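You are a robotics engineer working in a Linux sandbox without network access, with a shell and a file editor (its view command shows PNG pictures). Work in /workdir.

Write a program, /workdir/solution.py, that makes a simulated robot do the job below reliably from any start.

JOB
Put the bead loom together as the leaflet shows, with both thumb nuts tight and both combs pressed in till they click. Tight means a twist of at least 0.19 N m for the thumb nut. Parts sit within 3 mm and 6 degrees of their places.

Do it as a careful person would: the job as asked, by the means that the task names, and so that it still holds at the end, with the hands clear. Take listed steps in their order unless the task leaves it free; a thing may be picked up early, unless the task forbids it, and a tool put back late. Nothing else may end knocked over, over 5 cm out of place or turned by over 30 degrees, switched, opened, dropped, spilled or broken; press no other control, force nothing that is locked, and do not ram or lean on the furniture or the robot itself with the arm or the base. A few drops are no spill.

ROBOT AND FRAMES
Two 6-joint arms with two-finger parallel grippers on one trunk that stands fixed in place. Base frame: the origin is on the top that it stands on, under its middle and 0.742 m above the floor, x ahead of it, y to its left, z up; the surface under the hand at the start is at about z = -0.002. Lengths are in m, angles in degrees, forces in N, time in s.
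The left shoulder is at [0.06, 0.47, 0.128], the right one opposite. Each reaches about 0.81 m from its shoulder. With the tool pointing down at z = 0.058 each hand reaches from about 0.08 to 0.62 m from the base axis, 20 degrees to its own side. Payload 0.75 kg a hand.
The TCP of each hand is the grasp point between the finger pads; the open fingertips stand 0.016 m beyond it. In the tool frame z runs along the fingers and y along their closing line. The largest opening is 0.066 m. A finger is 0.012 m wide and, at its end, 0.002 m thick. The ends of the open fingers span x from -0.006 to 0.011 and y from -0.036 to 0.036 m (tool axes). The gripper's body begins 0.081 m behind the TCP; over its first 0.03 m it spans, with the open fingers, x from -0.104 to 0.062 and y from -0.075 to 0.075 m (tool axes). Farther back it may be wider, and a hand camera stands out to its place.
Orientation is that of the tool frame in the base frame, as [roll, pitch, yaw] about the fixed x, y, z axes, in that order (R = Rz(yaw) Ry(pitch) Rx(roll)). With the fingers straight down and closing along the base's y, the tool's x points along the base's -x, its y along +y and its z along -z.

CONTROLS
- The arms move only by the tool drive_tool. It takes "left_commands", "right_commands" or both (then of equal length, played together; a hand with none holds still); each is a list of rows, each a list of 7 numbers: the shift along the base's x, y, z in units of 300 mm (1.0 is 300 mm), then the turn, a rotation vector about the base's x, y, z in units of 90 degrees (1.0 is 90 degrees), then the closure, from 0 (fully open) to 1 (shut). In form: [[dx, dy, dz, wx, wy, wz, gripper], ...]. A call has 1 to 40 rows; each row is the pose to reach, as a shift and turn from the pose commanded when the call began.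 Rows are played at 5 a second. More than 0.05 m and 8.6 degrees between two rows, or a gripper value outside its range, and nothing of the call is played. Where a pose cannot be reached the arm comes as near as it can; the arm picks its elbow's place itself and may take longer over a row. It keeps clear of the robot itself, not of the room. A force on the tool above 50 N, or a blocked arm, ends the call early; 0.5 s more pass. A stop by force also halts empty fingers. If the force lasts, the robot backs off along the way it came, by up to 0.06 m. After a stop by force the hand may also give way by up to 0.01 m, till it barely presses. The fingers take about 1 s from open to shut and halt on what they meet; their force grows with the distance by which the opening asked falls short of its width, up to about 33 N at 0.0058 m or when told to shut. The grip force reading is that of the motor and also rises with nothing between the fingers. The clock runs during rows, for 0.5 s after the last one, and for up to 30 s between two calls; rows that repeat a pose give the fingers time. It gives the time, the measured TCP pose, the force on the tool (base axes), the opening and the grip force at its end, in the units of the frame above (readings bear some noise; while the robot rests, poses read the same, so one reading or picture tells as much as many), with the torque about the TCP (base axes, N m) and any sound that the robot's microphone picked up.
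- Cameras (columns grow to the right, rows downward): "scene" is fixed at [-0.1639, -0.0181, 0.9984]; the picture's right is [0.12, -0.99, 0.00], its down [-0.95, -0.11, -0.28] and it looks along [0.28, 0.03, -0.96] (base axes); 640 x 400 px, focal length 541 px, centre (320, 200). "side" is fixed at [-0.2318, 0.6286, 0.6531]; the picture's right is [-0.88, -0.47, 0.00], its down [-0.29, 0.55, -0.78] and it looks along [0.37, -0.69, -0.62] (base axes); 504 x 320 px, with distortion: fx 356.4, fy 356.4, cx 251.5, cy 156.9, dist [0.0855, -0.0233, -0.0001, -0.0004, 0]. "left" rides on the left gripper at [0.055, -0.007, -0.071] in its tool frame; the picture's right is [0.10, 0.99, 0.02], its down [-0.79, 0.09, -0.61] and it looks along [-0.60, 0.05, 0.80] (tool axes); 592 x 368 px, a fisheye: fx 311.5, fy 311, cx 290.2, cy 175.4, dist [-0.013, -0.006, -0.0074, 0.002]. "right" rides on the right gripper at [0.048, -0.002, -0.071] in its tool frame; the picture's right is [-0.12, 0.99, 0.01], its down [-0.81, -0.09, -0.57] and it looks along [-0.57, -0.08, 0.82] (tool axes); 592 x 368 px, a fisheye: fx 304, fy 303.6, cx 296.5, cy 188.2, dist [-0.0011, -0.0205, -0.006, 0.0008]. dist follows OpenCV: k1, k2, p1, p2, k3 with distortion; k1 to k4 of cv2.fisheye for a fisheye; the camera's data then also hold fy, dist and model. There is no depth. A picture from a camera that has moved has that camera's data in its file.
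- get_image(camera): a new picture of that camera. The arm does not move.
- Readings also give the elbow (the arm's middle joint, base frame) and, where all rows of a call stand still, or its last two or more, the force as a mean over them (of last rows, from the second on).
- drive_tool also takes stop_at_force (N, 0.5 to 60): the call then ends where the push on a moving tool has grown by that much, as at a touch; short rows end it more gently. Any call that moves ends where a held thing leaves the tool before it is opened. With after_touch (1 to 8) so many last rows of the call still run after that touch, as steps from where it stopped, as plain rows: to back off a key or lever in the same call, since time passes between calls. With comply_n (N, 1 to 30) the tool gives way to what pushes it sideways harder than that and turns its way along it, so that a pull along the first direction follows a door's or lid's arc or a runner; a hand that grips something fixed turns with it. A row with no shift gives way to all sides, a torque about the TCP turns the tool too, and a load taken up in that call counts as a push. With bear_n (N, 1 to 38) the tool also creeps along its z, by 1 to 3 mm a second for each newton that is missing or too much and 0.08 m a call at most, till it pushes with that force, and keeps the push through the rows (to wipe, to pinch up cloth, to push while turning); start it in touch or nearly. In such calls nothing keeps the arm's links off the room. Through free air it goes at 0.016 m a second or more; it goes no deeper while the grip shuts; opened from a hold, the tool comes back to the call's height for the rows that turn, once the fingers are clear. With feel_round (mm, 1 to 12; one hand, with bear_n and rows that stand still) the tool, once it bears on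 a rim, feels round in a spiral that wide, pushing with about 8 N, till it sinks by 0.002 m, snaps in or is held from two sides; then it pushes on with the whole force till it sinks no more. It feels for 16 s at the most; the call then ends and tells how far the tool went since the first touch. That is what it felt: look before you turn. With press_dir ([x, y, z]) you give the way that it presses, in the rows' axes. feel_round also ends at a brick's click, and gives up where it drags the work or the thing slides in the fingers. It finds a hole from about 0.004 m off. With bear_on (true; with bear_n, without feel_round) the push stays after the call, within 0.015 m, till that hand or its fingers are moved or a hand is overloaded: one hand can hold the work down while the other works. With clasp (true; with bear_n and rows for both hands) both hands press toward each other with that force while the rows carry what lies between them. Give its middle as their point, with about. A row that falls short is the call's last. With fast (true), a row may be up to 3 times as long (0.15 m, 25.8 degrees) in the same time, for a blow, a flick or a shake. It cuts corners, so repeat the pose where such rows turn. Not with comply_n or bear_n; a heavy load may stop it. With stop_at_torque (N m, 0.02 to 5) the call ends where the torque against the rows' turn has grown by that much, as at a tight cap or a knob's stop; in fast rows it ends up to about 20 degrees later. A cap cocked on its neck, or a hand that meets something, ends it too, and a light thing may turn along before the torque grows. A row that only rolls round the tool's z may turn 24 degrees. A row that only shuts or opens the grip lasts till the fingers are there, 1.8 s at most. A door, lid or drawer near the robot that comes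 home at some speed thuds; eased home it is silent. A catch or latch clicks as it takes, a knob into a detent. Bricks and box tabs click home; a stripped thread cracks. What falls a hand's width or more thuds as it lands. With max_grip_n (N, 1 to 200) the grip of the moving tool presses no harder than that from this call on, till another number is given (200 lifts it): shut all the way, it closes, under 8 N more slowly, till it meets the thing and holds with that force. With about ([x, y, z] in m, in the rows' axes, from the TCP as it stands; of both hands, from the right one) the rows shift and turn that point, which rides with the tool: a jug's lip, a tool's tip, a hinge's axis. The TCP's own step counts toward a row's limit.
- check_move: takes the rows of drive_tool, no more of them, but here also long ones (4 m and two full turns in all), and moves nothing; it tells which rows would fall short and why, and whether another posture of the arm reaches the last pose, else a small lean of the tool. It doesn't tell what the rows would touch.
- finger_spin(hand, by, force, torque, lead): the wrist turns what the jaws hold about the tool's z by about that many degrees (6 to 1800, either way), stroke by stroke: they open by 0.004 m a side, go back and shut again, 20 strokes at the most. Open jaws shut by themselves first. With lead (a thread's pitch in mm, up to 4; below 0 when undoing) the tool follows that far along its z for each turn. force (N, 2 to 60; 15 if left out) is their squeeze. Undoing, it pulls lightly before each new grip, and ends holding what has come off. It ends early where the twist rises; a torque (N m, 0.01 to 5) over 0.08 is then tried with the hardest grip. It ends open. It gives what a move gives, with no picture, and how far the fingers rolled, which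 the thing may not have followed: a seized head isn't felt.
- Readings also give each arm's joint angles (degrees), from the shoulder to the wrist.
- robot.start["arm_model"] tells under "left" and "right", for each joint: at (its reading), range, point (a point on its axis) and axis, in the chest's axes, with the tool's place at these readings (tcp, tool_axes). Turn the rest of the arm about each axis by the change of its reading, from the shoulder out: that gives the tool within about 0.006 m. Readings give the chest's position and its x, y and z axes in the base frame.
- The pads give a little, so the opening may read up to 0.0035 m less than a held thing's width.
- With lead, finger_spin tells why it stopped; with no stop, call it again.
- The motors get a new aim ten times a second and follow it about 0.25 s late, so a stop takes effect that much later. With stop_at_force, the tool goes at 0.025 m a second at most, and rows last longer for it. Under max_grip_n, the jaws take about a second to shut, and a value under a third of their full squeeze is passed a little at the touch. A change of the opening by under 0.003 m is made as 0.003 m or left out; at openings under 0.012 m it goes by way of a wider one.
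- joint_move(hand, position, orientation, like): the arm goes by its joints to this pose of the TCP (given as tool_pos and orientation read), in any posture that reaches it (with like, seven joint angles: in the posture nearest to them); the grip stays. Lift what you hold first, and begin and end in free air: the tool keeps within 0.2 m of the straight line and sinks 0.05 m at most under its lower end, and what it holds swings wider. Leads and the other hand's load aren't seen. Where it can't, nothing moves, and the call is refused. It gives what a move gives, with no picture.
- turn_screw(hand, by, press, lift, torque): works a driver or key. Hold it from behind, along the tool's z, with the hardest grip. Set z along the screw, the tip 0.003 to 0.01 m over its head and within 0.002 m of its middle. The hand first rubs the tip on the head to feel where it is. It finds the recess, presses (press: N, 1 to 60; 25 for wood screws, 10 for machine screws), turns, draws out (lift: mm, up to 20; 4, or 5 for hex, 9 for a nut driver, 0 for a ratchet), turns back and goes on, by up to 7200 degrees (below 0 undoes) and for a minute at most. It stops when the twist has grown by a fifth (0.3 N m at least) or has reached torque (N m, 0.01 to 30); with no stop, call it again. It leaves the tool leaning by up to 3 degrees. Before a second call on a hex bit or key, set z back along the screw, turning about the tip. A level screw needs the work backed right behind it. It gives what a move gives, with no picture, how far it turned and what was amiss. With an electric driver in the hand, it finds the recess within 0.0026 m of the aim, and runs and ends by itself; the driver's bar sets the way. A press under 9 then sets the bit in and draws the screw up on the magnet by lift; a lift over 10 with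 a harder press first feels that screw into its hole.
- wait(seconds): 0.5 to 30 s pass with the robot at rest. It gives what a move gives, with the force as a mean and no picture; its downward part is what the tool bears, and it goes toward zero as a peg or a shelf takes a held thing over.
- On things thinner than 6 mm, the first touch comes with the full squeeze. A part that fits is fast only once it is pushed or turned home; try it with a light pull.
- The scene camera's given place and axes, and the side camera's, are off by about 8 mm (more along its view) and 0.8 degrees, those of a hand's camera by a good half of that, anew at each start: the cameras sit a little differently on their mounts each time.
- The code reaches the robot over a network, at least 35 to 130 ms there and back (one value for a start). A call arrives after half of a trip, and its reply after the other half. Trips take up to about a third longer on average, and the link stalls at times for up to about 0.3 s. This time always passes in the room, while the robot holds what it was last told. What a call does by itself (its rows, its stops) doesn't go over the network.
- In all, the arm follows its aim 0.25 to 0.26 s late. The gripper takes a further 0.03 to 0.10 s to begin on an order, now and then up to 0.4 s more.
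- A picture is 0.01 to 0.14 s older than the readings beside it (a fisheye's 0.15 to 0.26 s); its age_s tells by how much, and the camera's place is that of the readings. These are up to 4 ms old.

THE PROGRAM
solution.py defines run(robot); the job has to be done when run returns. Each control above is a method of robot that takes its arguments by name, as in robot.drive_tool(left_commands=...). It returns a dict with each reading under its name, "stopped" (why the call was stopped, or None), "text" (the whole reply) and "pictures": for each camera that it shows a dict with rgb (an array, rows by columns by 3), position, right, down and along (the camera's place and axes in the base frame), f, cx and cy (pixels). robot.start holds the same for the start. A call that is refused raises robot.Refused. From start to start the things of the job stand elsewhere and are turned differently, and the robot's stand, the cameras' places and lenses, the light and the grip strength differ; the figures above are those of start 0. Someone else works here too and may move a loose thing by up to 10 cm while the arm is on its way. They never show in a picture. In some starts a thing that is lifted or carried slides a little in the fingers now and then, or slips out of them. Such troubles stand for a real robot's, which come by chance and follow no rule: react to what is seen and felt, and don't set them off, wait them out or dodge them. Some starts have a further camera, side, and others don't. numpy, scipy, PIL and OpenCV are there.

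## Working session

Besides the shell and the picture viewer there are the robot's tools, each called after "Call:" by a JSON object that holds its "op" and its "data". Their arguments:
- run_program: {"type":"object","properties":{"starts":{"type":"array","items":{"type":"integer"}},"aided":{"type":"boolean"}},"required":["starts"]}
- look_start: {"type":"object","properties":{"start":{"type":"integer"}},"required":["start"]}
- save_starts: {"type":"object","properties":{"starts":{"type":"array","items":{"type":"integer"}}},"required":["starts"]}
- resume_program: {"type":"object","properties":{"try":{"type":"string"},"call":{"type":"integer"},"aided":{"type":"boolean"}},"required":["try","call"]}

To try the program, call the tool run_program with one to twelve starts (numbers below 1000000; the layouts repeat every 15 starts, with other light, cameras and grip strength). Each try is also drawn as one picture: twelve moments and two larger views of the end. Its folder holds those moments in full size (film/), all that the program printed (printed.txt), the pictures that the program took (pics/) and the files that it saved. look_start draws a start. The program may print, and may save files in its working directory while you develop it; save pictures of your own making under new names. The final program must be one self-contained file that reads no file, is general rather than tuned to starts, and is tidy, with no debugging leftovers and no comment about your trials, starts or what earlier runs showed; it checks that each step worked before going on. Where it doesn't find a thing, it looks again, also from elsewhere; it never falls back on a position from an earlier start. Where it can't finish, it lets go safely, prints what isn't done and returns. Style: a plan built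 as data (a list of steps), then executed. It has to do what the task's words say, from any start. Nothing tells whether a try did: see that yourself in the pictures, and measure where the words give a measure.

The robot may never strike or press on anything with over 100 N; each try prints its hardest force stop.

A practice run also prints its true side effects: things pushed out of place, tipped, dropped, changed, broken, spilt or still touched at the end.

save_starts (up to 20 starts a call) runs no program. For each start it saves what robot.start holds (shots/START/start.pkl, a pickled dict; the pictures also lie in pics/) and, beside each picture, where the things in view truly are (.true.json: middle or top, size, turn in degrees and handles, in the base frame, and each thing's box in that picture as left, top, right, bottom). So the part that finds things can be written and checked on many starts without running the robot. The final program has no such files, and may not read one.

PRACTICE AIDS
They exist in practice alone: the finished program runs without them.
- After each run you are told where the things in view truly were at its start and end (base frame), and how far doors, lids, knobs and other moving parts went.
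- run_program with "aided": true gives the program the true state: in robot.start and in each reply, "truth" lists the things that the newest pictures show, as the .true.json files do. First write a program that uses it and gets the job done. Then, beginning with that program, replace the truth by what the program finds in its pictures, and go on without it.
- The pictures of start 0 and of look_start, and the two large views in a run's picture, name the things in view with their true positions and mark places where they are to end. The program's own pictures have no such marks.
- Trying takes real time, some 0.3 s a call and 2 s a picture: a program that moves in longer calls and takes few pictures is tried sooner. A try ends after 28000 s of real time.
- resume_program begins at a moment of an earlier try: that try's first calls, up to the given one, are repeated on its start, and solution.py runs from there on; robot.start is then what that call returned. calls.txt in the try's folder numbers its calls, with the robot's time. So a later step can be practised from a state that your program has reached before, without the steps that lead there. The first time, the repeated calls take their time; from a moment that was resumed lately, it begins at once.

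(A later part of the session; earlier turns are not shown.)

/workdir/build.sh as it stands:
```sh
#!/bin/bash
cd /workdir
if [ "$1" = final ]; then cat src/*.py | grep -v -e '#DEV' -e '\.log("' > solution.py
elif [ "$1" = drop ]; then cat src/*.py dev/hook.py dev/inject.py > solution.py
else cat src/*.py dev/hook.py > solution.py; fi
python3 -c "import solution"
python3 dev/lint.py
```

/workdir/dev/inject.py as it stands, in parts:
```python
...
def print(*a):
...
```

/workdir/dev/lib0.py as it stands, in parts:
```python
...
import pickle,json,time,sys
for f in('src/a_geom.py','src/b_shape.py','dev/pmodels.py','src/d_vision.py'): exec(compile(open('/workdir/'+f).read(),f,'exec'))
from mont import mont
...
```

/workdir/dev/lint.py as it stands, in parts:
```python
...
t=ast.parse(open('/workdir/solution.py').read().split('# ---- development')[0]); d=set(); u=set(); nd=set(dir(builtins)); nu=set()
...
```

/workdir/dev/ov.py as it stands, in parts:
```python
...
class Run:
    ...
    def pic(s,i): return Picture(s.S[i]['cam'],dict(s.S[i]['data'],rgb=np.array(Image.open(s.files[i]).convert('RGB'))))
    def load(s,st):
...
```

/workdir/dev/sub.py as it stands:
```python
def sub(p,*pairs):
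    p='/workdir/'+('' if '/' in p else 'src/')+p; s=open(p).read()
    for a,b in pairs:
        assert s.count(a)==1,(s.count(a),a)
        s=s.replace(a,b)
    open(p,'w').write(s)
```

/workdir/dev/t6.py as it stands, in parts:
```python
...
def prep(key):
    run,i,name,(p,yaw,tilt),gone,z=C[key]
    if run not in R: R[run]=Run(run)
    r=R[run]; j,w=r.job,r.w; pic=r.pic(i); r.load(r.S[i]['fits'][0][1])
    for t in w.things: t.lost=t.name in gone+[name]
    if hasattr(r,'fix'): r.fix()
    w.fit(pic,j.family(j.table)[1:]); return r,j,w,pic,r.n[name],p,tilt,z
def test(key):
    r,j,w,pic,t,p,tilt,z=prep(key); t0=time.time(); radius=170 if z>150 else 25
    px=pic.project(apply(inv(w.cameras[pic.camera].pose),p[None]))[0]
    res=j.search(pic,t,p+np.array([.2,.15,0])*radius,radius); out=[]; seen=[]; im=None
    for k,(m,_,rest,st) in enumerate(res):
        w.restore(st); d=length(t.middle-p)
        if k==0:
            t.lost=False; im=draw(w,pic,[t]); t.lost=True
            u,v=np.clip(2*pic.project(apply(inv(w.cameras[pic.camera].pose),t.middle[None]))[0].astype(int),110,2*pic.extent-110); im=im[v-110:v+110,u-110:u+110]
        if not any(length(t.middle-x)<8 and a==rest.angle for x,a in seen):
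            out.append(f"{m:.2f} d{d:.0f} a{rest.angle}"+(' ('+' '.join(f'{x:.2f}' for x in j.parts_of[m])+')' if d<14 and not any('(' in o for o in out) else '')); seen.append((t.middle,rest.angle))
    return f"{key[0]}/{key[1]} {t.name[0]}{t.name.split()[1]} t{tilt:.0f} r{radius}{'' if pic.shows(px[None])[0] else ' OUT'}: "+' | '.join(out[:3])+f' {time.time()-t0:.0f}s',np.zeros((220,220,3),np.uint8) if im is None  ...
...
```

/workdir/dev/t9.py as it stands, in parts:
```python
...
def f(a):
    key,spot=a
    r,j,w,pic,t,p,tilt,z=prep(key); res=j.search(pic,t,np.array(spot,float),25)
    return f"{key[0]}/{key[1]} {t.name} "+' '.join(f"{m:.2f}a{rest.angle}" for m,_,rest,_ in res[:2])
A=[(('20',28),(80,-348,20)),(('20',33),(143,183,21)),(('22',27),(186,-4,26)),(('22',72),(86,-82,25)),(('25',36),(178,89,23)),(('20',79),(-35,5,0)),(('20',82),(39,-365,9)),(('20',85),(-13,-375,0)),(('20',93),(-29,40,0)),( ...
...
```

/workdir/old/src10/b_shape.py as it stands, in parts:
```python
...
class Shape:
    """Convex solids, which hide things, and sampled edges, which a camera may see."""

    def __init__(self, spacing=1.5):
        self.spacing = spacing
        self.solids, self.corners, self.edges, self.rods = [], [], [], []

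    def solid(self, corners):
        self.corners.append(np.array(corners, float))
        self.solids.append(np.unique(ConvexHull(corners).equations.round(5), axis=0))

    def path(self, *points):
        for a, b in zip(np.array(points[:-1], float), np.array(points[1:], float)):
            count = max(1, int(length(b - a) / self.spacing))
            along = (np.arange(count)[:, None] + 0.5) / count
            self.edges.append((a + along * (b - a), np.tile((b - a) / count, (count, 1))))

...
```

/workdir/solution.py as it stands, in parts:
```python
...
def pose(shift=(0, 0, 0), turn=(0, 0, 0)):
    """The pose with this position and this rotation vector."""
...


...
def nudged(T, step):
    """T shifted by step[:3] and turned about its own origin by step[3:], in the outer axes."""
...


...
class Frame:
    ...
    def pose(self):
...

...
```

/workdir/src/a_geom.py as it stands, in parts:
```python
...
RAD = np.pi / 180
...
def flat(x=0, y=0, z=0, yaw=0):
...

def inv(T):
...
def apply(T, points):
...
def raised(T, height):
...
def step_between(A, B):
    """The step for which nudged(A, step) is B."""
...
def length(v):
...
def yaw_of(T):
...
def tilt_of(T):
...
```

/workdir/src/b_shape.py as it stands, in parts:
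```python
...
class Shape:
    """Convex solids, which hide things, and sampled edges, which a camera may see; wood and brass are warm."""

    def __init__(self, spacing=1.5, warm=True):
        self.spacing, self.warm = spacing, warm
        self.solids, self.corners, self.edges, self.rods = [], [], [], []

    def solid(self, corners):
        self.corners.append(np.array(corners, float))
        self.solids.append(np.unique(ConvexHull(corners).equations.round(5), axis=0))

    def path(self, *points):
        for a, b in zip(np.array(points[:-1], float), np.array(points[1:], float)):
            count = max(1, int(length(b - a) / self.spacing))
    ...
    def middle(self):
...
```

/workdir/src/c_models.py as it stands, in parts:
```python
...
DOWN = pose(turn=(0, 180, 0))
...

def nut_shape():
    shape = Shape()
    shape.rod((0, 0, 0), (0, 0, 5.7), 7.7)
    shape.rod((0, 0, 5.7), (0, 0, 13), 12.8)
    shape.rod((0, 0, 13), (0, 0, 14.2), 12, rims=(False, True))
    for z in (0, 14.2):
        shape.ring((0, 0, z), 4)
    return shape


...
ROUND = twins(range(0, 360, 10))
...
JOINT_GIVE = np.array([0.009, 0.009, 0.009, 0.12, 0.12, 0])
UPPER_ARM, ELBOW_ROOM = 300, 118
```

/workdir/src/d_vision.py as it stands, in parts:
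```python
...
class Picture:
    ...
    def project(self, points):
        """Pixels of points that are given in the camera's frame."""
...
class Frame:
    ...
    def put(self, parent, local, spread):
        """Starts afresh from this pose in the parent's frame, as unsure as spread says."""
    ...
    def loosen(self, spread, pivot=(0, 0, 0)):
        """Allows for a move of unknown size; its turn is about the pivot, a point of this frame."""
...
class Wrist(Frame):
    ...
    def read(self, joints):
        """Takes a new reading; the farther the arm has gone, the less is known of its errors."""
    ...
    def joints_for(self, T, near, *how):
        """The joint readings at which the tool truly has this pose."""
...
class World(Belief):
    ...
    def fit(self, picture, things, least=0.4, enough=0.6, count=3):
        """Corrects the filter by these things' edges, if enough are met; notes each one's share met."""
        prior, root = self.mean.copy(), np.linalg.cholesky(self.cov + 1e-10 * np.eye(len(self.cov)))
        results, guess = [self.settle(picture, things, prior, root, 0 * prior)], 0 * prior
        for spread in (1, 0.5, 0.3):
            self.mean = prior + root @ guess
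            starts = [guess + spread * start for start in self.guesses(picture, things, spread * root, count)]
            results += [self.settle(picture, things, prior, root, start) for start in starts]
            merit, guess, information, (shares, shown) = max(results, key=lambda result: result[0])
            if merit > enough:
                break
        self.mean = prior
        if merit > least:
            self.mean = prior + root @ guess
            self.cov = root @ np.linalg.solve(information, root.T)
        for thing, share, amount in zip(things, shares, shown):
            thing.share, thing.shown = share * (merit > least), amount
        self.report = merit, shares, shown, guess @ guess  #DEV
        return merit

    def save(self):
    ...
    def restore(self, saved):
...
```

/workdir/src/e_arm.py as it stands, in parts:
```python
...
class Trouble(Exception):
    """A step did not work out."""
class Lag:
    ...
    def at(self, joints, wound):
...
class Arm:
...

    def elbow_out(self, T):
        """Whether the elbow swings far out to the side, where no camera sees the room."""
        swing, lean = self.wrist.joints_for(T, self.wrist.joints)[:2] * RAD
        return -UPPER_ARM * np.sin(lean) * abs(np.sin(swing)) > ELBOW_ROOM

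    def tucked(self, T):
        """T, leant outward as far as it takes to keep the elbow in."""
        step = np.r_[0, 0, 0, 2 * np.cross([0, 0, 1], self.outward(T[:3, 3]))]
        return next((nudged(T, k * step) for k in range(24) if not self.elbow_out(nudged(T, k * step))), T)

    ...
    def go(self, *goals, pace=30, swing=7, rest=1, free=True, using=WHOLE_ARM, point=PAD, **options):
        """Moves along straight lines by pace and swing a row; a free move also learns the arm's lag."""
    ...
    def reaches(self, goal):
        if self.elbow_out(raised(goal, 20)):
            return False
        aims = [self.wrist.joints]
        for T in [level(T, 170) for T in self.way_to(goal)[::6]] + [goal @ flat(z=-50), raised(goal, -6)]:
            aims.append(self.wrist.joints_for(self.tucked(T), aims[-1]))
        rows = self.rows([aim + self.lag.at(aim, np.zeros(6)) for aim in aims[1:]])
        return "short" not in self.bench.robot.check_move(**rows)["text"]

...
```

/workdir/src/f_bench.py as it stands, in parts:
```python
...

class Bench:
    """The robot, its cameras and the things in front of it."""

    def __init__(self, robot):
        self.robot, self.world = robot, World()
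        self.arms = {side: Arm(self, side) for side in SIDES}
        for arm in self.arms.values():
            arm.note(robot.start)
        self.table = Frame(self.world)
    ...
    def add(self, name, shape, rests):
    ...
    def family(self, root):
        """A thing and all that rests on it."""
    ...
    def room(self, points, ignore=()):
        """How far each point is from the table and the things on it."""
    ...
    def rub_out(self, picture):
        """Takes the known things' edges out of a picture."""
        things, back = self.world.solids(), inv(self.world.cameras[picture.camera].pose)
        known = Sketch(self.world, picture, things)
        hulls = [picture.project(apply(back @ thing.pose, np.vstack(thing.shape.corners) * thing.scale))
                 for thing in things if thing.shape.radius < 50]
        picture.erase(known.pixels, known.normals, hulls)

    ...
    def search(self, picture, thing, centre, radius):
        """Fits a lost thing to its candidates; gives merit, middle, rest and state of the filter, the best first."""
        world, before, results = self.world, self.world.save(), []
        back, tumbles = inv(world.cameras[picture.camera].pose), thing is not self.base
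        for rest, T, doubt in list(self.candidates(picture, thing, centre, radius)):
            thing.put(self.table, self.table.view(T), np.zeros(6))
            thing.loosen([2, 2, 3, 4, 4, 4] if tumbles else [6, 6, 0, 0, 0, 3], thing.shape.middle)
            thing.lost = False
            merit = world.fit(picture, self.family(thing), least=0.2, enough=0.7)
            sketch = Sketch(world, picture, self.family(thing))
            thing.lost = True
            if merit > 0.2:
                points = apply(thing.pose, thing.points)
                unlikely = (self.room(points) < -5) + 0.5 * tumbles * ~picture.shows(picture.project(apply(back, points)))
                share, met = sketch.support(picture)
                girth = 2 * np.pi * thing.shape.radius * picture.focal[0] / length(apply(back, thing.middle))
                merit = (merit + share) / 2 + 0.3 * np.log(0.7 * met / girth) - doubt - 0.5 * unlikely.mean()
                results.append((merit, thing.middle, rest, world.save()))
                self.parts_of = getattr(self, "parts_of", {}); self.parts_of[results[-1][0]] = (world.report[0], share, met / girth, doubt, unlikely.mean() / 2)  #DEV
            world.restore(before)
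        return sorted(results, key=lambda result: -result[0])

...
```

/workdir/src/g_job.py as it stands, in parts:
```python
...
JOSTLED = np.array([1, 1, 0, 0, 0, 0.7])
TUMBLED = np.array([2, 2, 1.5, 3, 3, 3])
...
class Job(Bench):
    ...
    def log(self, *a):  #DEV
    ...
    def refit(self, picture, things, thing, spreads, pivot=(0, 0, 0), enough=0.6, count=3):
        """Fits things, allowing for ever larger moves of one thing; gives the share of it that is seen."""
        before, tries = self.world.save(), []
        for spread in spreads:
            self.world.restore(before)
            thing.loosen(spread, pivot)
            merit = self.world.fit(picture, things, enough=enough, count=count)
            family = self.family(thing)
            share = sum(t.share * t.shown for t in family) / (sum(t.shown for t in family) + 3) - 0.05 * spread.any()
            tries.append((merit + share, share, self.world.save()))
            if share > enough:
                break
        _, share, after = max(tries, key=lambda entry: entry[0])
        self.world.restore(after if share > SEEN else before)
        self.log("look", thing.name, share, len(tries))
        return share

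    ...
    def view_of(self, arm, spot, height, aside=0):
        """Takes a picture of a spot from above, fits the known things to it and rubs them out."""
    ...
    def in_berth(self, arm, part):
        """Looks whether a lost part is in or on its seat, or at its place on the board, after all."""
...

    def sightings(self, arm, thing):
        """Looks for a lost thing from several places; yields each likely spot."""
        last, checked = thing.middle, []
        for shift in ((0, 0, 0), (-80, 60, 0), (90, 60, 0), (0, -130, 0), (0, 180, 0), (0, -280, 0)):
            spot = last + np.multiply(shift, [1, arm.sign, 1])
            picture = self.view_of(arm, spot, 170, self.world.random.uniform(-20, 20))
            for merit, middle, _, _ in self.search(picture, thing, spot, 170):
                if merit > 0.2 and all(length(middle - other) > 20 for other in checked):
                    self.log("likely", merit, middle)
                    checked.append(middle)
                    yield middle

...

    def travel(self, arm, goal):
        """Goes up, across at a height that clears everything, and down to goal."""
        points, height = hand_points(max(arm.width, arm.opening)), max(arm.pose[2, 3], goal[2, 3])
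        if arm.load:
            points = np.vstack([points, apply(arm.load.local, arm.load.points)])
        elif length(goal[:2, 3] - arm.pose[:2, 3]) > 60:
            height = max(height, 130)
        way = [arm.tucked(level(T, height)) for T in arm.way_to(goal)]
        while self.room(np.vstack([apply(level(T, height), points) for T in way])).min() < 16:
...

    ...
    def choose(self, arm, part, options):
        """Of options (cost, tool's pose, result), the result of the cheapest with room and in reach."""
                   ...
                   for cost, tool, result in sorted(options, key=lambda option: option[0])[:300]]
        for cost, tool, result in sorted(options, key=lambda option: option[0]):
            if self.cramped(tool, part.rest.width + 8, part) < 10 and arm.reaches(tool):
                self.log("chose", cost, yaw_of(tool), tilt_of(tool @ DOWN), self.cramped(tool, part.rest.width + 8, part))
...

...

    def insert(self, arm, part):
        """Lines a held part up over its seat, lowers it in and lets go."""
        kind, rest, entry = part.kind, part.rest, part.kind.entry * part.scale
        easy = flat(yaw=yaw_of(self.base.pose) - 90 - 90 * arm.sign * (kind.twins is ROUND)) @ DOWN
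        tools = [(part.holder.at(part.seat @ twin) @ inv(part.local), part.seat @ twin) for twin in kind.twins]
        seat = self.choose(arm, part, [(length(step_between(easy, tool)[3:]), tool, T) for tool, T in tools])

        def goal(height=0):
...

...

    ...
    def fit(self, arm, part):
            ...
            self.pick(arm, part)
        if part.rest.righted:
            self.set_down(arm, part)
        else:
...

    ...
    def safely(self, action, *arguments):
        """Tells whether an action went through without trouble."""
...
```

```bash
cd /workdir/dev && cat > /tmp/e.py <<'E'
from sub import sub
import re
sub('b_shape.py',
('''    """Convex solids, which hide things, and sampled edges, which a camera may see; wood and brass are warm."""

    def __init__(self, spacing=1.5, warm=True):
        self.spacing, self.warm = spacing, warm
''','''    """Convex solids, which hide things, and sampled edges, which a camera may see.

    Wood and brass are warm. The clarity is lower for a shape whose edges crowd each other.
    """

    def __init__(self, spacing=1.5, warm=True, clarity=1):
        self.spacing, self.warm, self.clarity = spacing, warm, clarity
'''))
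sub('c_models.py',
('''def nut_shape():
    shape = Shape()''','''def nut_shape():
    shape = Shape(clarity=0.8)'''),
('''UPPER_ARM, ELBOW_ROOM = 300, 118''','''UPPER_ARM, ELBOW_ROOM, WRIST_BEND = 300, 118, 121'''))
sub('e_arm.py',
('''    def elbow_out(self, T):
        """Whether the elbow swings far out to the side, where no camera sees the room."""
        swing, lean = self.wrist.joints_for(T, self.wrist.joints)[:2] * RAD
        return -UPPER_ARM * np.sin(lean) * abs(np.sin(swing)) > ELBOW_ROOM
''','''    def strained(self, T):
        """Whether the wrist is at its limit, or the elbow far out to the side, where no camera sees the room."""
        swing, lean, _, _, bend, _ = self.wrist.joints_for(T, self.wrist.joints)
        return bend > WRIST_BEND or -UPPER_ARM * np.sin(lean * RAD) * abs(np.sin(swing * RAD)) > ELBOW_ROOM
'''),
('''as far as it takes to keep the elbow in."""''','''as far as it takes not to strain the arm."""'''),
('if not self.elbow_out(nudged','if not self.strained(nudged'),
('if self.elbow_out(raised(goal, 20))','if self.strained(raised(goal, 20))'))
sub('f_bench.py',
('''class Bench:''','''class Sighting(NamedTuple):
    merit: float
    rest: Rest = None
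    pose: np.ndarray = None
    middle: np.ndarray = None


class Bench:'''),
('''        hulls = [picture.project(apply(back @ thing.pose, np.vstack(thing.shape.corners) * thing.scale))
                 for thing in things if thing.shape.radius < 50]
''','''        hulls = [picture.project(apply(back @ thing.pose, corners * thing.scale))
                 for thing in things if thing.shape.radius < 50 for corners in thing.shape.corners]
'''),
('''"""Fits a lost thing to its candidates; gives merit, middle, rest and state of the filter, the best first."""''',
 '''"""Fits a lost thing to its candidates; gives the sightings, the best first."""'''),
('''                merit = (merit + share) / 2 + 0.3 * np.log(0.7 * met / girth) - doubt - 0.5 * unlikely.mean()
                results.append((merit, thing.middle, rest, world.save()))
''','''                merit = (merit + share) / 2 + 0.3 * np.log(0.7 * met / girth) - doubt * tumbles - 0.5 * unlikely.mean()
                results.append(Sighting(merit, rest, thing.pose, thing.middle))
'''),
('key=lambda result: -result[0])','key=lambda result: -result.merit)'))
s=open('/workdir/src/g_job.py').read()
a=s.index('    def sightings('); b=s.index('    def travel(')
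s=s[:a]+'''    def likely_spots(self, arm, thing):
        """Looks for a lost thing from several places."""
        last, checked = thing.middle, []
        for shift in ((0, 0, 0), (-80, 60, 0), (90, 60, 0), (0, -130, 0), (0, 180, 0), (0, -280, 0)):
            spot = last + np.multiply(shift, [1, arm.sign, 1])
            picture = self.view_of(arm, spot, 170, self.world.random.uniform(-20, 20))
            for sighting in self.search(picture, thing, spot, 170):
                if sighting.merit > 0.2 and all(length(sighting.middle - other) > 20 for other in checked):
                    self.log("likely", sighting.merit, sighting.middle)
                    checked.append(sighting.middle)
                    yield sighting.middle

    def examine(self, arm, thing, spot):
        """Looks at a spot from two sides near by; rates how well both views show the thing lying the same way."""
        height = spot[2] + 75 + 0.5 * thing.shape.radius
        first = self.search(self.view_of(arm, spot, height, -25), thing, spot, 25)
        self.log("close", [(round(float(r.merit), 2), r.rest.angle) for r in first[:3]])
        if first and first[0].merit > 0.22:
            second = self.search(self.view_of(arm, spot, height, 25), thing, first[0].middle, 25)
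            self.log("close", [(round(float(r.merit), 2), r.rest.angle) for r in second[:3]])
            for view, others in ((first, second), (second, first)):
                for sighting in view:
                    backing = max([other.merit for other in others if other.rest == sighting.rest], default=0)
                    yield sighting._replace(merit=0.6 * sighting.merit + 0.4 * backing)

    def find(self, arm, thing):
        """Looks for a lost thing till a spot shows it clearly; else the best of them has to do."""
        if thing is not self.base and self.in_berth(arm, thing):
            return
        best = Sighting(0.25)
        for spot in self.likely_spots(arm, thing):
            best = max([best, *self.examine(arm, thing, spot)], key=lambda sighting: sighting.merit)
            if best.merit > 0.33:
                break
        if not best.rest:
            raise Trouble(f"the {thing.name} is nowhere to be seen")
        thing.put(self.table, self.table.view(best.pose), np.zeros(6))
        thing.loosen(2 * JOSTLED if thing is self.base else TUMBLED, thing.shape.middle)
        thing.rest, thing.lost = best.rest, False
        self.log("FOUND", thing.middle, yaw_of(thing.pose), tilt_of(thing.pose))

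'''+s[b:]
open('/workdir/src/g_job.py','w').write(s)
sub('g_job.py',
('''            share = sum(t.share * t.shown for t in family) / (sum(t.shown for t in family) + 3) - 0.05 * spread.any()
            tries.append((merit + share, share, self.world.save()))
''','''            share = sum(t.share * t.shown for t in family) / (sum(t.shown for t in family) + 3) - 0.05 * spread.any()
            tries.append((merit + share, share / thing.shape.clarity, self.world.save()))
'''),
('''        for cost, tool, result in sorted(options, key=lambda option: option[0]):
''','''        for cost, tool, result in sorted(options, key=lambda option: option[0]):
'''),
('''    def insert(self, arm, part):
        """Lines a held part up over its seat, lowers it in and lets go."""
        kind, rest, entry = part.kind, part.rest, part.kind.entry * part.scale
        easy = flat(yaw=yaw_of(self.base.pose) - 90 - 90 * arm.sign * (kind.twins is ROUND)) @ DOWN
        tools = [(part.holder.at(part.seat @ twin) @ inv(part.local), part.seat @ twin) for twin in kind.twins]
        seat = self.choose(arm, part, [(length(step_between(easy, tool)[3:]), tool, T) for tool, T in tools])
''','''    def choose_seat(self, arm, part):
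        """The best way round for a held part in its seat."""
        easy = flat(yaw=yaw_of(self.base.pose) - 90 - 90 * arm.sign * (part.kind.twins is ROUND)) @ DOWN
        tools = [(part.holder.at(part.seat @ twin) @ inv(part.local), part.seat @ twin) for twin in part.kind.twins]
        return self.choose(arm, part, [(length(step_between(easy, tool)[3:]), tool, seat) for tool, seat in tools])

    def insert(self, arm, part):
        """Lines a held part up over its seat, lowers it in and lets go."""
        kind, rest, entry, seat = part.kind, part.rest, part.kind.entry * part.scale, self.choose_seat(arm, part)
'''),
('''        if part.rest.righted:
''','''        if part.rest.righted or not self.safely(self.choose_seat, arm, part):
'''))
E
python3 - < /tmp/e.py && cd .. && ./build.sh && cd dev && python3 - <<'E'
s=open('t6.py').read()
s=s.replace("w.fit(pic,j.family(j.table)[1:]); return","w.fit(pic,j.family(j.table)[1:]); j.rub_out(pic); return").replace("for k,(m,_,rest,st) in enumerate(res):\n        w.restore(st);","for k,(m,rest,T,_) in enumerate(res):\n        t.put(j.table,j.table.view(T),np.zeros(6));")
open('t6.py','w').write(s)
s=open('t9.py').read().replace("m,_,rest,_","m,rest,_,_"); open('t9.py','w').write(s)
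E
python3 cases.py 017 | cut -c1-200; cat > t11.py <<'E'
from ov import *
import multiprocessing as mp
def f(i):
    r=Run('017_start43'); j,w=r.job,r.w; p=r.pic(i); r.load(r.S[i]['fits'][0][1]); j.base.lost=True
    w.fit(p,j.family(j.table)[1:]); j.rub_out(p); res=j.search(p,j.base,np.array([128,10,24.]),25 if i in(75,81) else 170)
    return i,[(round(float(x.merit),2),x.middle.round(),np.round(j.parts_of[x.merit],2)) for x in res[:1]]
for x in mp.Pool(2).map(f,[72,73,74,75,76,77,78,81]): print(*x)
E
python3 t11.py
```

```text
undefined {'findall', '_replace'} set() unused {'__str__', 'click', 'tighten'} set()

 39 right nut (array([169., -21.,  25.]), 139.0, 180.0) 19@111 20@108 21@174 22@110 23@104 
 40 right end (array([ 227., -105.,   38.]), -36.0, 18.0) 5@145 6@151 7@167 8@149 9@146 
 40 right nut (array([  58., -303.,   16.]), 88.0, 0.0) 31@88 
 40 left nut (array([148., 331.,  17.]), 131.0, 90.0) 42@168 43@90 44@131 45@95 46@169 47@116 48@111 49@112 50@169 51@92 52@90 53@170 54@170 55@169 
 40 left roller (array([185., 332.,  15.]), -91.0, 1.0) 136@104 
 42 right nut None 19@170 20@89 21@100 
 42 right comb (array([  39., -230.,   26.]), -6.0, 8.0) 46@170 47@116 48@118 
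 42 left comb (array([106., 222.,  22.]), 8.0, 0.0) 61@171 62@119 63@114 
 42 right roller (array([ 106., -118.,   71.]), -121.0, 35.0) 77@143 
 42 right spool (array([ 161., -233.,   26.]), -145.0, 90.0) 95@170 96@114 97@113 
 43 right end (array([146., -88.,  71.]), -97.0, 2.0) 4@115 5@120 6@96 7@129 
 43 right nut (array([  52., -277.,   23.]), 88.0, 49.0) 17@93 18@171 19@106 20@103 
 43 left comb (array([106., 241.,  27.]), 2.0, 16.0) 51@96 
 43 right spool (array([127.,  10.,  42.]), -49.0, 0.0) 117@106 
 47 right nut (array([ 129., -189.,   13.]), -178.0, 90.0) 21@167 22@98 23@93 
 47 right comb (array([ 130., -220.,   14.]), 109.0, 90.0) 48@154 49@158 50@168 51@97 52@93 
 47 right roller (array([ 168., -288.,   22.]), -87.0, 2.0) 204@164 205@168 206@173 
 48 left end (array([229., 202.,  40.]), 25.0, 4.0) 12@136 13@170 14@150 15@149 
 48 left nut (array([100., 327.,  17.]), 89.0, 0.0) 34@86 
 48 right comb (array([ 103., -214.,   17.]), -21.0, 0.0) 45@170 46@106 47@107 
 48 right spool (array([ 253., -304.,   20.]), 25.0, 90.0) 83@168 84@107 85@106 
 49 left nut (array([135., 248.,  14.]), -102.0, 180.0) 26@171 27@95 28@91 
 50 left nut (array([129.,  46.,  41.]), 54.0, 0.0) 26@108 
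 50 right comb (array([  66., -219.,   29.]), -23.0, 0.0) 30@174 31@121 32@121 
 50 left comb (array([142.,  99.,  93.]), 81.0, 0.0) 45@157 46@163 47@171 48@95 49@168 50@170 51@96 52@93 53@170 54@166 55@92 56@175 57@96 58@90 
 50 right roller (array([ 115., -306.,   22.]), -95.0, 12.0) 144@174 145@116 146@112 
 50 right spool (array([76., -2., 32.]), -99.0, 95.0) 164@132 165@177 166@127 167@122 
72 [(0.22, array([130.,  11.,  24.]), array([0.58, 0.54, 0.46, 0.07, 0.  ]))]
73 [(0.56, array([131.,  11.,  24.]), array([0.55, 0.6 , 1.34, 0.04, 0.  ]))]
74 [(0.55, array([128.,   9.,  24.]), array([0.63, 0.71, 0.96, 0.02, 0.  ]))]
75 [(0.28, array([129.,  11.,  24.]), array([0.66, 0.62, 0.43, 0.08, 0.  ]))]
76 [(0.12, array([129.,  12.,  24.]), array([0.66, 0.45, 0.33, 0.02, 0.  ]))]
77 []
78 [(0.13, array([129.,  11.,  24.]), array([0.68, 0.47, 0.32, 0.03, 0.  ]))]
81 [(0.24, array([129.,  11.,  24.]), array([0.6 , 0.6 , 0.43, 0.08, 0.  ]))]
```

```bash
cd /workdir/dev && python3 - <<'E'
from sub import sub
sub('f_bench.py',('- doubt * tumbles -','- doubt -'),('2 * np.pi * thing.shape.radius * picture','2 * np.pi * min(thing.shape.radius, 80) * picture'))
E
cat > move.py <<'E'


# ---- development: the base is not where it is believed to be
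_rng=np.random.default_rng(); _M=set()
def _wrap(name,p):
    f=getattr(Job,name)
    def g(j,arm,part):
        if (name,part.name) not in _M and _rng.random()<(0.7 if part.name=='right end' else p):
            a=_rng.uniform(0,6.3); d=_rng.uniform(25,90); s=np.array([d*np.cos(a),0.5*d*np.sin(a),0,0,0,_rng.uniform(-15,15)])
            s[0]=np.clip(s[0],95-j.base.pose[0,3],235-j.base.pose[0,3])
            j.base.anchor=nudged(j.base.anchor,s); j.log('TROUBLE MOVED',s.round()[[0,1,5]])
        _M.add((name,part.name)); return f(j,arm,part)
    setattr(Job,name,g)
_wrap('insert',.15); _wrap('tighten',.15); _wrap('click',.15)
_print=print
def print(*a):
    if a[0]!='Trouble:': _print(*a)
E
cd .. && sed -i 's|^else cat|elif [ "$1" = move ]; then cat src/*.py dev/hook.py dev/move.py > solution.py\nelse cat|' build.sh && ./build.sh move && cd dev && python3 t6.py "40/42,44,45,47 49/26,27,28 50/47,48,51" && python3 t9.py
```

```text
undefined {'findall', '_replace'} set() unused {'click', 'tighten', '__str__'} set()
40/42 lnut t90 r170: 0.26 d60 a180 | 0.22 d29 a180 | 0.22 d28 a49 14s
40/44 lnut t90 r25 OUT:  0s
40/45 lnut t90 r25: 0.18 d18 a180 | 0.15 d16 a90 | 0.11 d23 a0 5s
40/47 lnut t90 r25: 0.17 d18 a180 | 0.15 d26 a49 | 0.07 d27 a180 4s
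49/26 lnut t180 r170: 0.45 d8 a49 (0.46 0.52 1.52 0.06 0.00) | 0.45 d9 a0 | 0.39 d8 a180 29s
49/27 lnut t180 r25: 0.62 d9 a180 (0.49 0.57 1.91 0.00 0.00) | 0.50 d9 a0 | 0.48 d6 a180 6s
49/28 lnut t180 r25: 0.25 d9 a180 (0.55 0.59 1.71 0.24 0.14) | 0.20 d7 a49 | 0.18 d9 a0 6s
50/47 lcomb t0 r170: 0.08 d27 a90 | 0.03 d99 a90 | -0.01 d197 a112 33s
50/48 lcomb t0 r25 OUT:  0s
50/51 lcomb t0 r25 OUT:  0s
20/28 right nut 0.08a49 0.05a90
20/33 right nut 
22/27 right nut 0.05a90 -0.01a90
22/72 left nut -0.27a90 -0.37a49
25/36 left nut 0.05a90 0.04a90
20/79 right comb 0.21a90 0.18a90
20/82 right comb 0.10a0 0.09a0
20/85 right comb -0.05a90 -0.08a0
20/93 right comb 0.21a90 0.20a90
22/110 left comb 0.23a0 0.18a90
22/111 left comb 0.07a68 0.06a0
20/89 right comb -0.01a112 -0.03a112
```

```bash
cd /workdir && ./build.sh move
```

```text
undefined {'_replace', 'findall'} set() unused {'tighten', '__str__', 'click'} set()
```

Call:
{"op": "run_program", "data": {"starts": [39,41,43,45,49,50], "aided": true}}

```text
start 39: the program ran to its end; ended at 24 s after 16 calls; force stops 0; side effects: lm end is still touched; picture: runs/018_start39/film.png
truly, at the start (base frame, m): loom base middle [0.17, -0.005, 0.023], turned -66.0 degrees; loom end middle [0.157, 0.253, 0.039], turned 13.0 degrees; roller middle [0.1, 0.318, 0.02], turned -77.0 degrees; loom end middle [0.195, -0.239, 0.039], turned 6.0 degrees; roller middle [0.162, -0.318, 0.02], turned -84.0 degrees; thread spool middle [0.246, -0.31, 0.03], turned -84.0 degrees; warp comb middle [0.041, 0.226, 0.021], turned 13.0 degrees; thumb nut middle [0.019, 0.299, 0.021], turned 103.0 degrees; warp comb middle [0.076, -0.251, 0.021], turned 6.0 degrees; thumb nut middle [0.079, -0.327, 0.021],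 turned 96.0 degrees; loom leaflet middle [0.385, 0.0, 0.131], turned -82.0 degrees; wire jig plate middle [0.426, -0.341, 0.006], turned -84.0 degrees; right loom parts board middle [0.158, -0.277, 0.008], turned -84.0 degrees; brooch back middle [0.336, 0.354, 0.032], turned -84.0 degrees; steel bench block middle [0.336, 0.354, 0.011], turned -84.0 degrees; left loom parts board middle [0.11, 0.278, 0.008], turned -77.0 degrees
truly, at the end (base frame, m): loom base middle [0.17, -0.005, 0.023], turned -66.0 degrees; loom end middle [0.157, 0.253, 0.039], turned 13.0 degrees; roller middle [0.1, 0.318, 0.02], turned -77.0 degrees; loom end middle [0.193, -0.237, 0.067], turned 6.0 degrees; roller middle [0.162, -0.318, 0.02], turned -84.0 degrees; thread spool middle [0.246, -0.31, 0.03], turned -84.0 degrees; warp comb middle [0.041, 0.226, 0.021], turned 13.0 degrees; thumb nut middle [0.019, 0.299, 0.021], turned 103.0 degrees; warp comb middle [0.076, -0.251, 0.021], turned 6.0 degrees; thumb nut middle [0.079, -0.327, 0.021], turned 96.0 degrees; right loom parts board middle [0.158, -0.277, 0.008], turned -84.0 degrees; left loom parts board middle [0.11, 0.278, 0.008], turned -77.0 degrees; brooch back middle [0.336, 0.354, 0.032], turned -84.0 degrees; steel bench block middle [0.336, 0.354, 0.011], turned -84.0 degrees; wire jig plate middle [0.426, -0.341, 0.006], turned -84.0 degrees; loom leaflet middle [0.385, 0.0, 0.131], turned -82.0 degrees
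~~~~~~~~~~~~~~~~~~~~~~~~^^^^^^^^^^^
  File "solution.py", line 1546, in fit
    self.pick(arm, part)
    ~~~~~~~~~^^^^^^^^^^^
  File "solution.py", line 1456, in pick
    self.look(arm)
    ~~~~~~~~~^^^^^
  File "solution.py", line 1270, in look
    share = self.refit(picture, things, thing or self.table, np.outer((0, 4, 12) if thing else 0, JOSTLED))
  File "solution.py", line 1259, in refit
    tries.append((merit + share, share / thing.shape.clarity, self.world.save()))
                                         ^^^^^^^^^^^^^^^^^^^
AttributeError: 'NoneType' object has no attribute 'clarity'

real 26

start 41: the program ran to its end; ended at 21 s after 15 calls; force stops 0; side effects: lm end is still touched; picture: runs/018_start41/film.png
truly, at the start (base frame, m): loom base middle [0.183, -0.001, 0.024], turned -99.0 degrees; loom end middle [0.223, 0.232, 0.043], turned -3.0 degrees; roller middle [0.183, 0.317, 0.021], turned -93.0 degrees; loom end middle [0.186, -0.241, 0.043], turned -4.0 degrees; roller middle [0.136, -0.321, 0.021], turned -94.0 degrees; thread spool middle [0.228, -0.327, 0.032], turned -94.0 degrees; warp comb middle [0.093, 0.238, 0.022], turned -3.0 degrees; thumb nut middle [0.091, 0.322, 0.022], turned 87.0 degrees; warp comb middle [0.056, -0.232, 0.022], turned -4.0 degrees; thumb nut middle [0.044, -0.315, 0.022], turned 86.0 degrees; loom leaflet middle [0.42, -0.034, 0.13], turned -91.0 degrees; brooch back middle [0.412, 0.332, 0.031], turned -92.0 degrees; left loom parts board middle [0.181, 0.272, 0.008], turned -93.0 degrees; steel bench block middle [0.412, 0.332, 0.01], turned -92.0 degrees; right loom parts board middle [0.139, -0.276, 0.008], turned -94.0 degrees; wire jig plate middle [0.407, -0.368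, 0.005], turned -92.0 degrees
truly, at the end (base frame, m): loom base middle [0.183, -0.001, 0.024], turned -99.0 degrees; loom end middle [0.223, 0.232, 0.043], turned -3.0 degrees; roller middle [0.183, 0.317, 0.021], turned -93.0 degrees; loom end middle [0.185, -0.24, 0.072], turned -4.0 degrees; roller middle [0.136, -0.321, 0.021], turned -94.0 degrees; thread spool middle [0.228, -0.327, 0.032], turned -94.0 degrees; warp comb middle [0.093, 0.238, 0.022], turned -3.0 degrees; thumb nut middle [0.091, 0.322, 0.022], turned 87.0 degrees; warp comb middle [0.056, -0.232, 0.022], turned -4.0 degrees; thumb nut middle [0.044, -0.315, 0.022], turned 86.0 degrees; right loom parts board middle [0.139, -0.276, 0.008], turned -94.0 degrees; left loom parts board middle [0.181, 0.272, 0.008], turned -93.0 degrees; brooch back middle [0.412, 0.332, 0.031], turned -92.0 degrees; wire jig plate middle [0.407, -0.368, 0.005], turned -92.0 degrees; steel bench block middle [0.412, 0.332, 0.01], turned -92.0 degrees; loom leaflet middle [0.42, -0.034, 0.13], turned -91.0 degrees
~~~~~~~~~~~~~~~~~~~~~~~~^^^^^^^^^^^
  File "solution.py", line 1546, in fit
    self.pick(arm, part)
    ~~~~~~~~~^^^^^^^^^^^
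  File "solution.py", line 1456, in pick
    self.look(arm)
    ~~~~~~~~~^^^^^
  File "solution.py", line 1270, in look
    share = self.refit(picture, things, thing or self.table, np.outer((0, 4, 12) if thing else 0, JOSTLED))
  File "solution.py", line 1259, in refit
    tries.append((merit + share, share / thing.shape.clarity, self.world.save()))
                                         ^^^^^^^^^^^^^^^^^^^
AttributeError: 'NoneType' object has no attribute 'clarity'

real 23

start 43: the program ran to its end; ended at 20 s after 15 calls; force stops 0; side effects: lm end is still touched; picture: runs/018_start43/film.png
truly, at the start (base frame, m): loom base middle [0.128, 0.012, 0.026], turned -97.0 degrees; loom end middle [0.232, 0.248, 0.044], turned 2.0 degrees; roller middle [0.185, 0.329, 0.022], turned -88.0 degrees; loom end middle [0.192, -0.225, 0.044], turned -6.0 degrees; roller middle [0.14, -0.303, 0.022], turned -96.0 degrees; thread spool middle [0.231, -0.312, 0.033], turned -96.0 degrees; warp comb middle [0.103, 0.242, 0.024], turned 2.0 degrees; thumb nut middle [0.094, 0.325, 0.024], turned 92.0 degrees; warp comb middle [0.063, -0.212, 0.024], turned -6.0 degrees; thumb nut middle [0.049, -0.294, 0.024], turned 84.0 degrees; loom leaflet middle [0.421, -0.009, 0.132], turned -93.0 degrees; brooch back middle [0.407, 0.34, 0.035], turned -93.0 degrees; steel bench block middle [0.407, 0.34, 0.013], turned -93.0 degrees; left loom parts board middle [0.187, 0.284, 0.01], turned -88.0 degrees; right loom parts board middle [0.144, -0.258, 0.01], turned -96.0 degrees; wire jig plate middle [0.395, -0.36, 0.007], turned -93.0 degrees
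truly, at the end (base frame, m): loom base middle [0.128, 0.012, 0.026], turned -97.0 degrees; loom end middle [0.232, 0.248, 0.044], turned 2.0 degrees; roller middle [0.185, 0.329, 0.022], turned -88.0 degrees; loom end middle [0.19, -0.226, 0.069], turned -6.0 degrees; roller middle [0.14, -0.303, 0.022], turned -96.0 degrees; thread spool middle [0.231, -0.312, 0.033], turned -96.0 degrees; warp comb middle [0.103, 0.242, 0.024], turned 2.0 degrees; thumb nut middle [0.094, 0.325, 0.024], turned 92.0 degrees; warp comb middle [0.063, -0.212, 0.024], turned -6.0 degrees; thumb nut middle [0.049, -0.294, 0.024], turned 84.0 degrees; right loom parts board middle [0.144, -0.258, 0.01], turned -96.0 degrees; left loom parts board middle [0.187, 0.284, 0.01], turned -88.0 degrees; wire jig plate middle [0.395, -0.36, 0.007], turned -93.0 degrees; brooch back middle [0.407, 0.34, 0.035], turned -93.0 degrees; steel bench block middle [0.407, 0.34, 0.013], turned -93.0 degrees; loom leaflet middle [0.421, -0.009, 0.132], turned -93.0 degrees
~~~~~~~~~~~~~~~~~~~~~~~~^^^^^^^^^^^
  File "solution.py", line 1546, in fit
    self.pick(arm, part)
    ~~~~~~~~~^^^^^^^^^^^
  File "solution.py", line 1456, in pick
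    self.look(arm)
    ~~~~~~~~~^^^^^
  File "solution.py", line 1270, in look
    share = self.refit(picture, things, thing or self.table, np.outer((0, 4, 12) if thing else 0, JOSTLED))
  File "solution.py", line 1259, in refit
    tries.append((merit + share, share / thing.shape.clarity, self.world.save()))
                                         ^^^^^^^^^^^^^^^^^^^
AttributeError: 'NoneType' object has no attribute 'clarity'

real 28

start 45: the program ran to its end; ended at 22 s after 16 calls; force stops 0; side effects: lm end is still touched; picture: runs/018_start45/film.png
truly, at the start (base frame, m): loom base middle [0.138, 0.01, 0.024], turned -85.0 degrees; loom end middle [0.181, 0.246, 0.042], turned 8.0 degrees; roller middle [0.127, 0.32, 0.02], turned -82.0 degrees; loom end middle [0.236, -0.221, 0.042], turned 1.0 degrees; roller middle [0.194, -0.302, 0.02], turned -89.0 degrees; thread spool middle [0.283, -0.3, 0.031], turned -89.0 degrees; warp comb middle [0.056, 0.228, 0.022], turned 8.0 degrees; thumb nut middle [0.039, 0.307, 0.022], turned 98.0 degrees; warp comb middle [0.109, -0.223, 0.022], turned 1.0 degrees; thumb nut middle [0.105, -0.304, 0.022], turned 91.0 degrees; loom leaflet middle [0.421, 0.037, 0.13], turned -87.0 degrees; right loom parts board middle [0.193, -0.258, 0.008], turned -89.0 degrees; brooch back middle [0.361, 0.37, 0.033], turned -84.0 degrees; left loom parts board middle [0.134, 0.276, 0.008], turned -82.0 degrees; steel bench block middle [0.361, 0.37, 0.011], turned -84.0 degrees; wire jig plate middle [0.451, -0.324, 0.006], turned -84.0 degrees
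truly, at the end (base frame, m): loom base middle [0.138, 0.01, 0.024], turned -85.0 degrees; loom end middle [0.181, 0.246, 0.042], turned 8.0 degrees; roller middle [0.127, 0.32, 0.02], turned -82.0 degrees; loom end middle [0.235, -0.221, 0.067], turned 1.0 degrees; roller middle [0.194, -0.302, 0.02], turned -89.0 degrees; thread spool middle [0.283, -0.3, 0.031], turned -89.0 degrees; warp comb middle [0.056, 0.228, 0.022], turned 8.0 degrees; thumb nut middle [0.039, 0.307, 0.022], turned 98.0 degrees; warp comb middle [0.109, -0.223, 0.022], turned 1.0 degrees; thumb nut middle [0.105, -0.304, 0.022], turned 91.0 degrees; right loom parts board middle [0.193, -0.258, 0.008], turned -89.0 degrees; left loom parts board middle [0.134, 0.276, 0.008], turned -82.0 degrees; brooch back middle [0.361, 0.37, 0.033], turned -84.0 degrees; steel bench block middle [0.361, 0.37, 0.011], turned -84.0 degrees; wire jig plate middle [0.451, -0.324, 0.006], turned -84.0 degrees; loom leaflet middle [0.421, 0.037, 0.13], turned -87.0 degrees
~~~~~~~~~~~~~~~~~~~~~~~~^^^^^^^^^^^
  File "solution.py", line 1546, in fit
    self.pick(arm, part)
    ~~~~~~~~~^^^^^^^^^^^
  File "solution.py", line 1456, in pick
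    self.look(arm)
    ~~~~~~~~~^^^^^
  File "solution.py", line 1270, in look
    share = self.refit(picture, things, thing or self.table, np.outer((0, 4, 12) if thing else 0, JOSTLED))
  File "solution.py", line 1259, in refit
    tries.append((merit + share, share / thing.shape.clarity, self.world.save()))
                                         ^^^^^^^^^^^^^^^^^^^
AttributeError: 'NoneType' object has no attribute 'clarity'

real 30

start 49: the program ran to its end; ended at 22 s after 16 calls; force stops 0; side effects: lm end is still touched; picture: runs/018_start49/film.png
truly, at the start (base frame, m): loom base middle [0.201, -0.007, 0.02], turned -89.0 degrees; loom end middle [0.23, 0.218, 0.039], turned -5.0 degrees; roller middle [0.193, 0.303, 0.017], turned -95.0 degrees; loom end middle [0.206, -0.252, 0.039], turned -3.0 degrees; roller middle [0.158, -0.332, 0.017], turned -93.0 degrees; thread spool middle [0.249, -0.337, 0.028], turned -93.0 degrees; warp comb middle [0.102, 0.228, 0.018], turned -5.0 degrees; thumb nut middle [0.103, 0.31, 0.018], turned 85.0 degrees; warp comb middle [0.078, -0.245, 0.018], turned -3.0 degrees; thumb nut middle [0.068, -0.327, 0.018], turned 87.0 degrees; loom leaflet middle [0.427, -0.039, 0.126], turned -95.0 degrees; brooch back middle [0.425, 0.302, 0.03], turned -95.0 degrees; steel bench block middle [0.425, 0.302, 0.008], turned -95.0 degrees; left loom parts board middle [0.19, 0.259, 0.004], turned -95.0 degrees; right loom parts board middle [0.161, -0.287, 0.004], turned -93.0 degrees; wire jig plate middle [0.387, -0.397, 0.001], turned -95.0 degrees
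truly, at the end (base frame, m): loom base middle [0.201, -0.007, 0.02], turned -89.0 degrees; loom end middle [0.23, 0.218, 0.039], turned -5.0 degrees; roller middle [0.193, 0.303, 0.017], turned -95.0 degrees; loom end middle [0.208, -0.251, 0.064], turned -3.0 degrees; roller middle [0.158, -0.332, 0.017], turned -93.0 degrees; thread spool middle [0.249, -0.337, 0.028], turned -93.0 degrees; warp comb middle [0.102, 0.228, 0.018], turned -5.0 degrees; thumb nut middle [0.103, 0.31, 0.018], turned 85.0 degrees; warp comb middle [0.078, -0.245, 0.018], turned -3.0 degrees; thumb nut middle [0.068, -0.327, 0.018], turned 87.0 degrees; right loom parts board middle [0.161, -0.287, 0.004], turned -93.0 degrees; left loom parts board middle [0.19, 0.259, 0.004], turned -95.0 degrees; wire jig plate middle [0.387, -0.397, 0.001], turned -95.0 degrees; brooch back middle [0.425, 0.302, 0.03], turned -95.0 degrees; steel bench block middle [0.425, 0.302, 0.008], turned -95.0 degrees; loom leaflet middle [0.427, -0.039, 0.126], turned -95.0 degrees
~~~~~~~~~~~~~~~~~~~~~~~~^^^^^^^^^^^
  File "solution.py", line 1546, in fit
    self.pick(arm, part)
    ~~~~~~~~~^^^^^^^^^^^
  File "solution.py", line 1456, in pick
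    self.look(arm)
    ~~~~~~~~~^^^^^
  File "solution.py", line 1270, in look
    share = self.refit(picture, things, thing or self.table, np.outer((0, 4, 12) if thing else 0, JOSTLED))
  File "solution.py", line 1259, in refit
    tries.append((merit + share, share / thing.shape.clarity, self.world.save()))
                                         ^^^^^^^^^^^^^^^^^^^
AttributeError: 'NoneType' object has no attribute 'clarity'

real 29

start 50: the program ran to its end; ended at 21 s after 15 calls; force stops 0; side effects: lm end is still touched; picture: runs/018_start50/film.png
truly, at the start (base frame, m): loom base middle [0.123, -0.005, 0.024], turned -96.0 degrees; loom end middle [0.191, 0.222, 0.041], turned -12.0 degrees; roller middle [0.167, 0.306, 0.021], turned -102.0 degrees; loom end middle [0.179, -0.259, 0.041], turned -8.0 degrees; roller middle [0.127, -0.329, 0.021], turned -98.0 degrees; thread spool middle [0.212, -0.341, 0.031], turned -98.0 degrees; warp comb middle [0.073, 0.246, 0.022], turned -12.0 degrees; thumb nut middle [0.083, 0.323, 0.022], turned 78.0 degrees; warp comb middle [0.059, -0.242, 0.022], turned -8.0 degrees; thumb nut middle [0.043, -0.317, 0.022], turned 82.0 degrees; loom leaflet middle [0.409, -0.038, 0.131], turned -93.0 degrees; brooch back middle [0.398, 0.308, 0.034], turned -93.0 degrees; steel bench block middle [0.398, 0.308, 0.012], turned -93.0 degrees; right loom parts board middle [0.133, -0.287, 0.009], turned -98.0 degrees; left loom parts board middle [0.158, 0.264, 0.009], turned -102.0 degrees; wire jig plate middle [0.379, -0.392, 0.007], turned -93.0 degrees
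truly, at the end (base frame, m): loom base middle [0.123, -0.005, 0.024], turned -96.0 degrees; loom end middle [0.191, 0.222, 0.041], turned -12.0 degrees; roller middle [0.167, 0.306, 0.021], turned -102.0 degrees; loom end middle [0.175, -0.26, 0.068], turned -8.0 degrees; roller middle [0.127, -0.329, 0.021], turned -98.0 degrees; thread spool middle [0.212, -0.341, 0.031], turned -98.0 degrees; warp comb middle [0.073, 0.246, 0.022], turned -12.0 degrees; thumb nut middle [0.083, 0.323, 0.022], turned 78.0 degrees; warp comb middle [0.059, -0.242, 0.022], turned -8.0 degrees; thumb nut middle [0.043, -0.317, 0.022], turned 82.0 degrees; right loom parts board middle [0.133, -0.287, 0.009], turned -98.0 degrees; left loom parts board middle [0.158, 0.264, 0.009], turned -102.0 degrees; wire jig plate middle [0.379, -0.392, 0.007], turned -93.0 degrees; brooch back middle [0.398, 0.308, 0.034], turned -93.0 degrees; steel bench block middle [0.398, 0.308, 0.012], turned -93.0 degrees; loom leaflet middle [0.409, -0.038, 0.131], turned -93.0 degrees
~~~~~~~~~~~~~~~~~~~~~~~~^^^^^^^^^^^
  File "solution.py", line 1546, in fit
    self.pick(arm, part)
    ~~~~~~~~~^^^^^^^^^^^
  File "solution.py", line 1456, in pick
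    self.look(arm)
    ~~~~~~~~~^^^^^
  File "solution.py", line 1270, in look
    share = self.refit(picture, things, thing or self.table, np.outer((0, 4, 12) if thing else 0, JOSTLED))
  File "solution.py", line 1259, in refit
    tries.append((merit + share, share / thing.shape.clarity, self.world.save()))
                                         ^^^^^^^^^^^^^^^^^^^
AttributeError: 'NoneType' object has no attribute 'clarity'

real 28
```

```bash
cd /workdir/dev && python3 - <<'E'
from sub import sub
sub('g_job.py',('share / thing.shape.clarity, self','share, self'))
sub('d_vision.py',('share * (merit > least), amount','share / thing.shape.clarity * (merit > least), amount'))
E
cd .. && ./build.sh move
```

```text
undefined {'_replace', 'findall'} set() unused {'tighten', '__str__', 'click'} set()
```

Call:
{"op": "run_program", "data": {"starts": [39], "aided": true}}

```text
start 39: the program ran to its end; ended at 1190 s after 798 calls; force stops 0; side effects: none; picture: runs/019_start39/film.png
truly, at the start (base frame, m): loom base middle [0.17, -0.005, 0.023], turned -66.0 degrees; loom end middle [0.157, 0.253, 0.039], turned 13.0 degrees; roller middle [0.1, 0.318, 0.02], turned -77.0 degrees; loom end middle [0.195, -0.239, 0.039], turned 6.0 degrees; roller middle [0.162, -0.318, 0.02], turned -84.0 degrees; thread spool middle [0.246, -0.31, 0.03], turned -84.0 degrees; warp comb middle [0.041, 0.226, 0.021], turned 13.0 degrees; thumb nut middle [0.019, 0.299, 0.021], turned 103.0 degrees; warp comb middle [0.076, -0.251, 0.021], turned 6.0 degrees; thumb nut middle [0.079, -0.327, 0.021], turned 96.0 degrees; loom leaflet middle [0.385, 0.0, 0.131], turned -82.0 degrees; wire jig plate middle [0.426, -0.341, 0.006], turned -84.0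 degrees; right loom parts board middle [0.158, -0.277, 0.008], turned -84.0 degrees; brooch back middle [0.336, 0.354, 0.032], turned -84.0 degrees; steel bench block middle [0.336, 0.354, 0.011], turned -84.0 degrees; left loom parts board middle [0.11, 0.278, 0.008], turned -77.0 degrees
truly, at the end (base frame, m): loom base middle [0.17, 0.0, 0.023], turned -73.0 degrees; loom end middle [0.144, 0.086, 0.047], turned 107.0 degrees; roller middle [0.133, 0.128, 0.053], turned -74.0 degrees; loom end middle [0.195, -0.086, 0.047], turned -74.0 degrees; roller middle [0.207, -0.127, 0.053], turned 106.0 degrees; thread spool middle [0.17, 0.0, 0.037], turned -4.0 degrees; warp comb middle [0.143, 0.092, 0.081], turned 106.0 degrees; thumb nut middle [0.156, 0.047, 0.032], turned -3.0 degrees; warp comb middle [0.197, -0.092, 0.081], turned -74.0 degrees; thumb nut middle [0.184, -0.047, 0.032], turned 17.0 degrees; right loom parts board middle [0.158, -0.277, 0.008], turned -84.0 degrees; left loom parts board middle [0.11, 0.279, 0.008], turned -77.0 degrees; brooch back middle [0.336, 0.354, 0.032], turned -84.0 degrees; steel bench block middle [0.336, 0.354, 0.011], turned -84.0 degrees; wire jig plate middle [0.426, -0.341, 0.006], turned -84.0 degrees; loom leaflet middle [0.385, 0.0, 0.131], turned -82.0 degrees
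The loom is together.
real 1552
```

```bash
cd /workdir && python3 dev/st.py 019 | cut -c1-1200; python3 dev/br.py 019_start39 "STEP" "XXXX" | grep -e likely | sed 's/| c | chose.*//; s/FOUND.*/FOUND/' | cut -c1-500
```

```text
39 Ren1f Len1f Rnu1 T35:33,31,29 Lnu1 T35:31,30,27 !MOVED [35. 41.  8.]! Rco1f~snap Lco1f~snap Rro0 !MOVED [ 54. -19.   4.]! !hand has no room for the right roller! Rro0 !hand has no room for the right roller! found>Rro1 Lro0 !hand met something! Lro1 Rsp1 | seat 0.49 look 0.59 F 23
STEP fit right roller | P64 | likely 0.6 [232.0 -234.8 21.3] | P65 | close [(0.6, 0), (0.6, 0), (0.6, 0)] | P66 | close [(0.6, 0), (0.6, 0), (0.6, 18)] | FOUND
```

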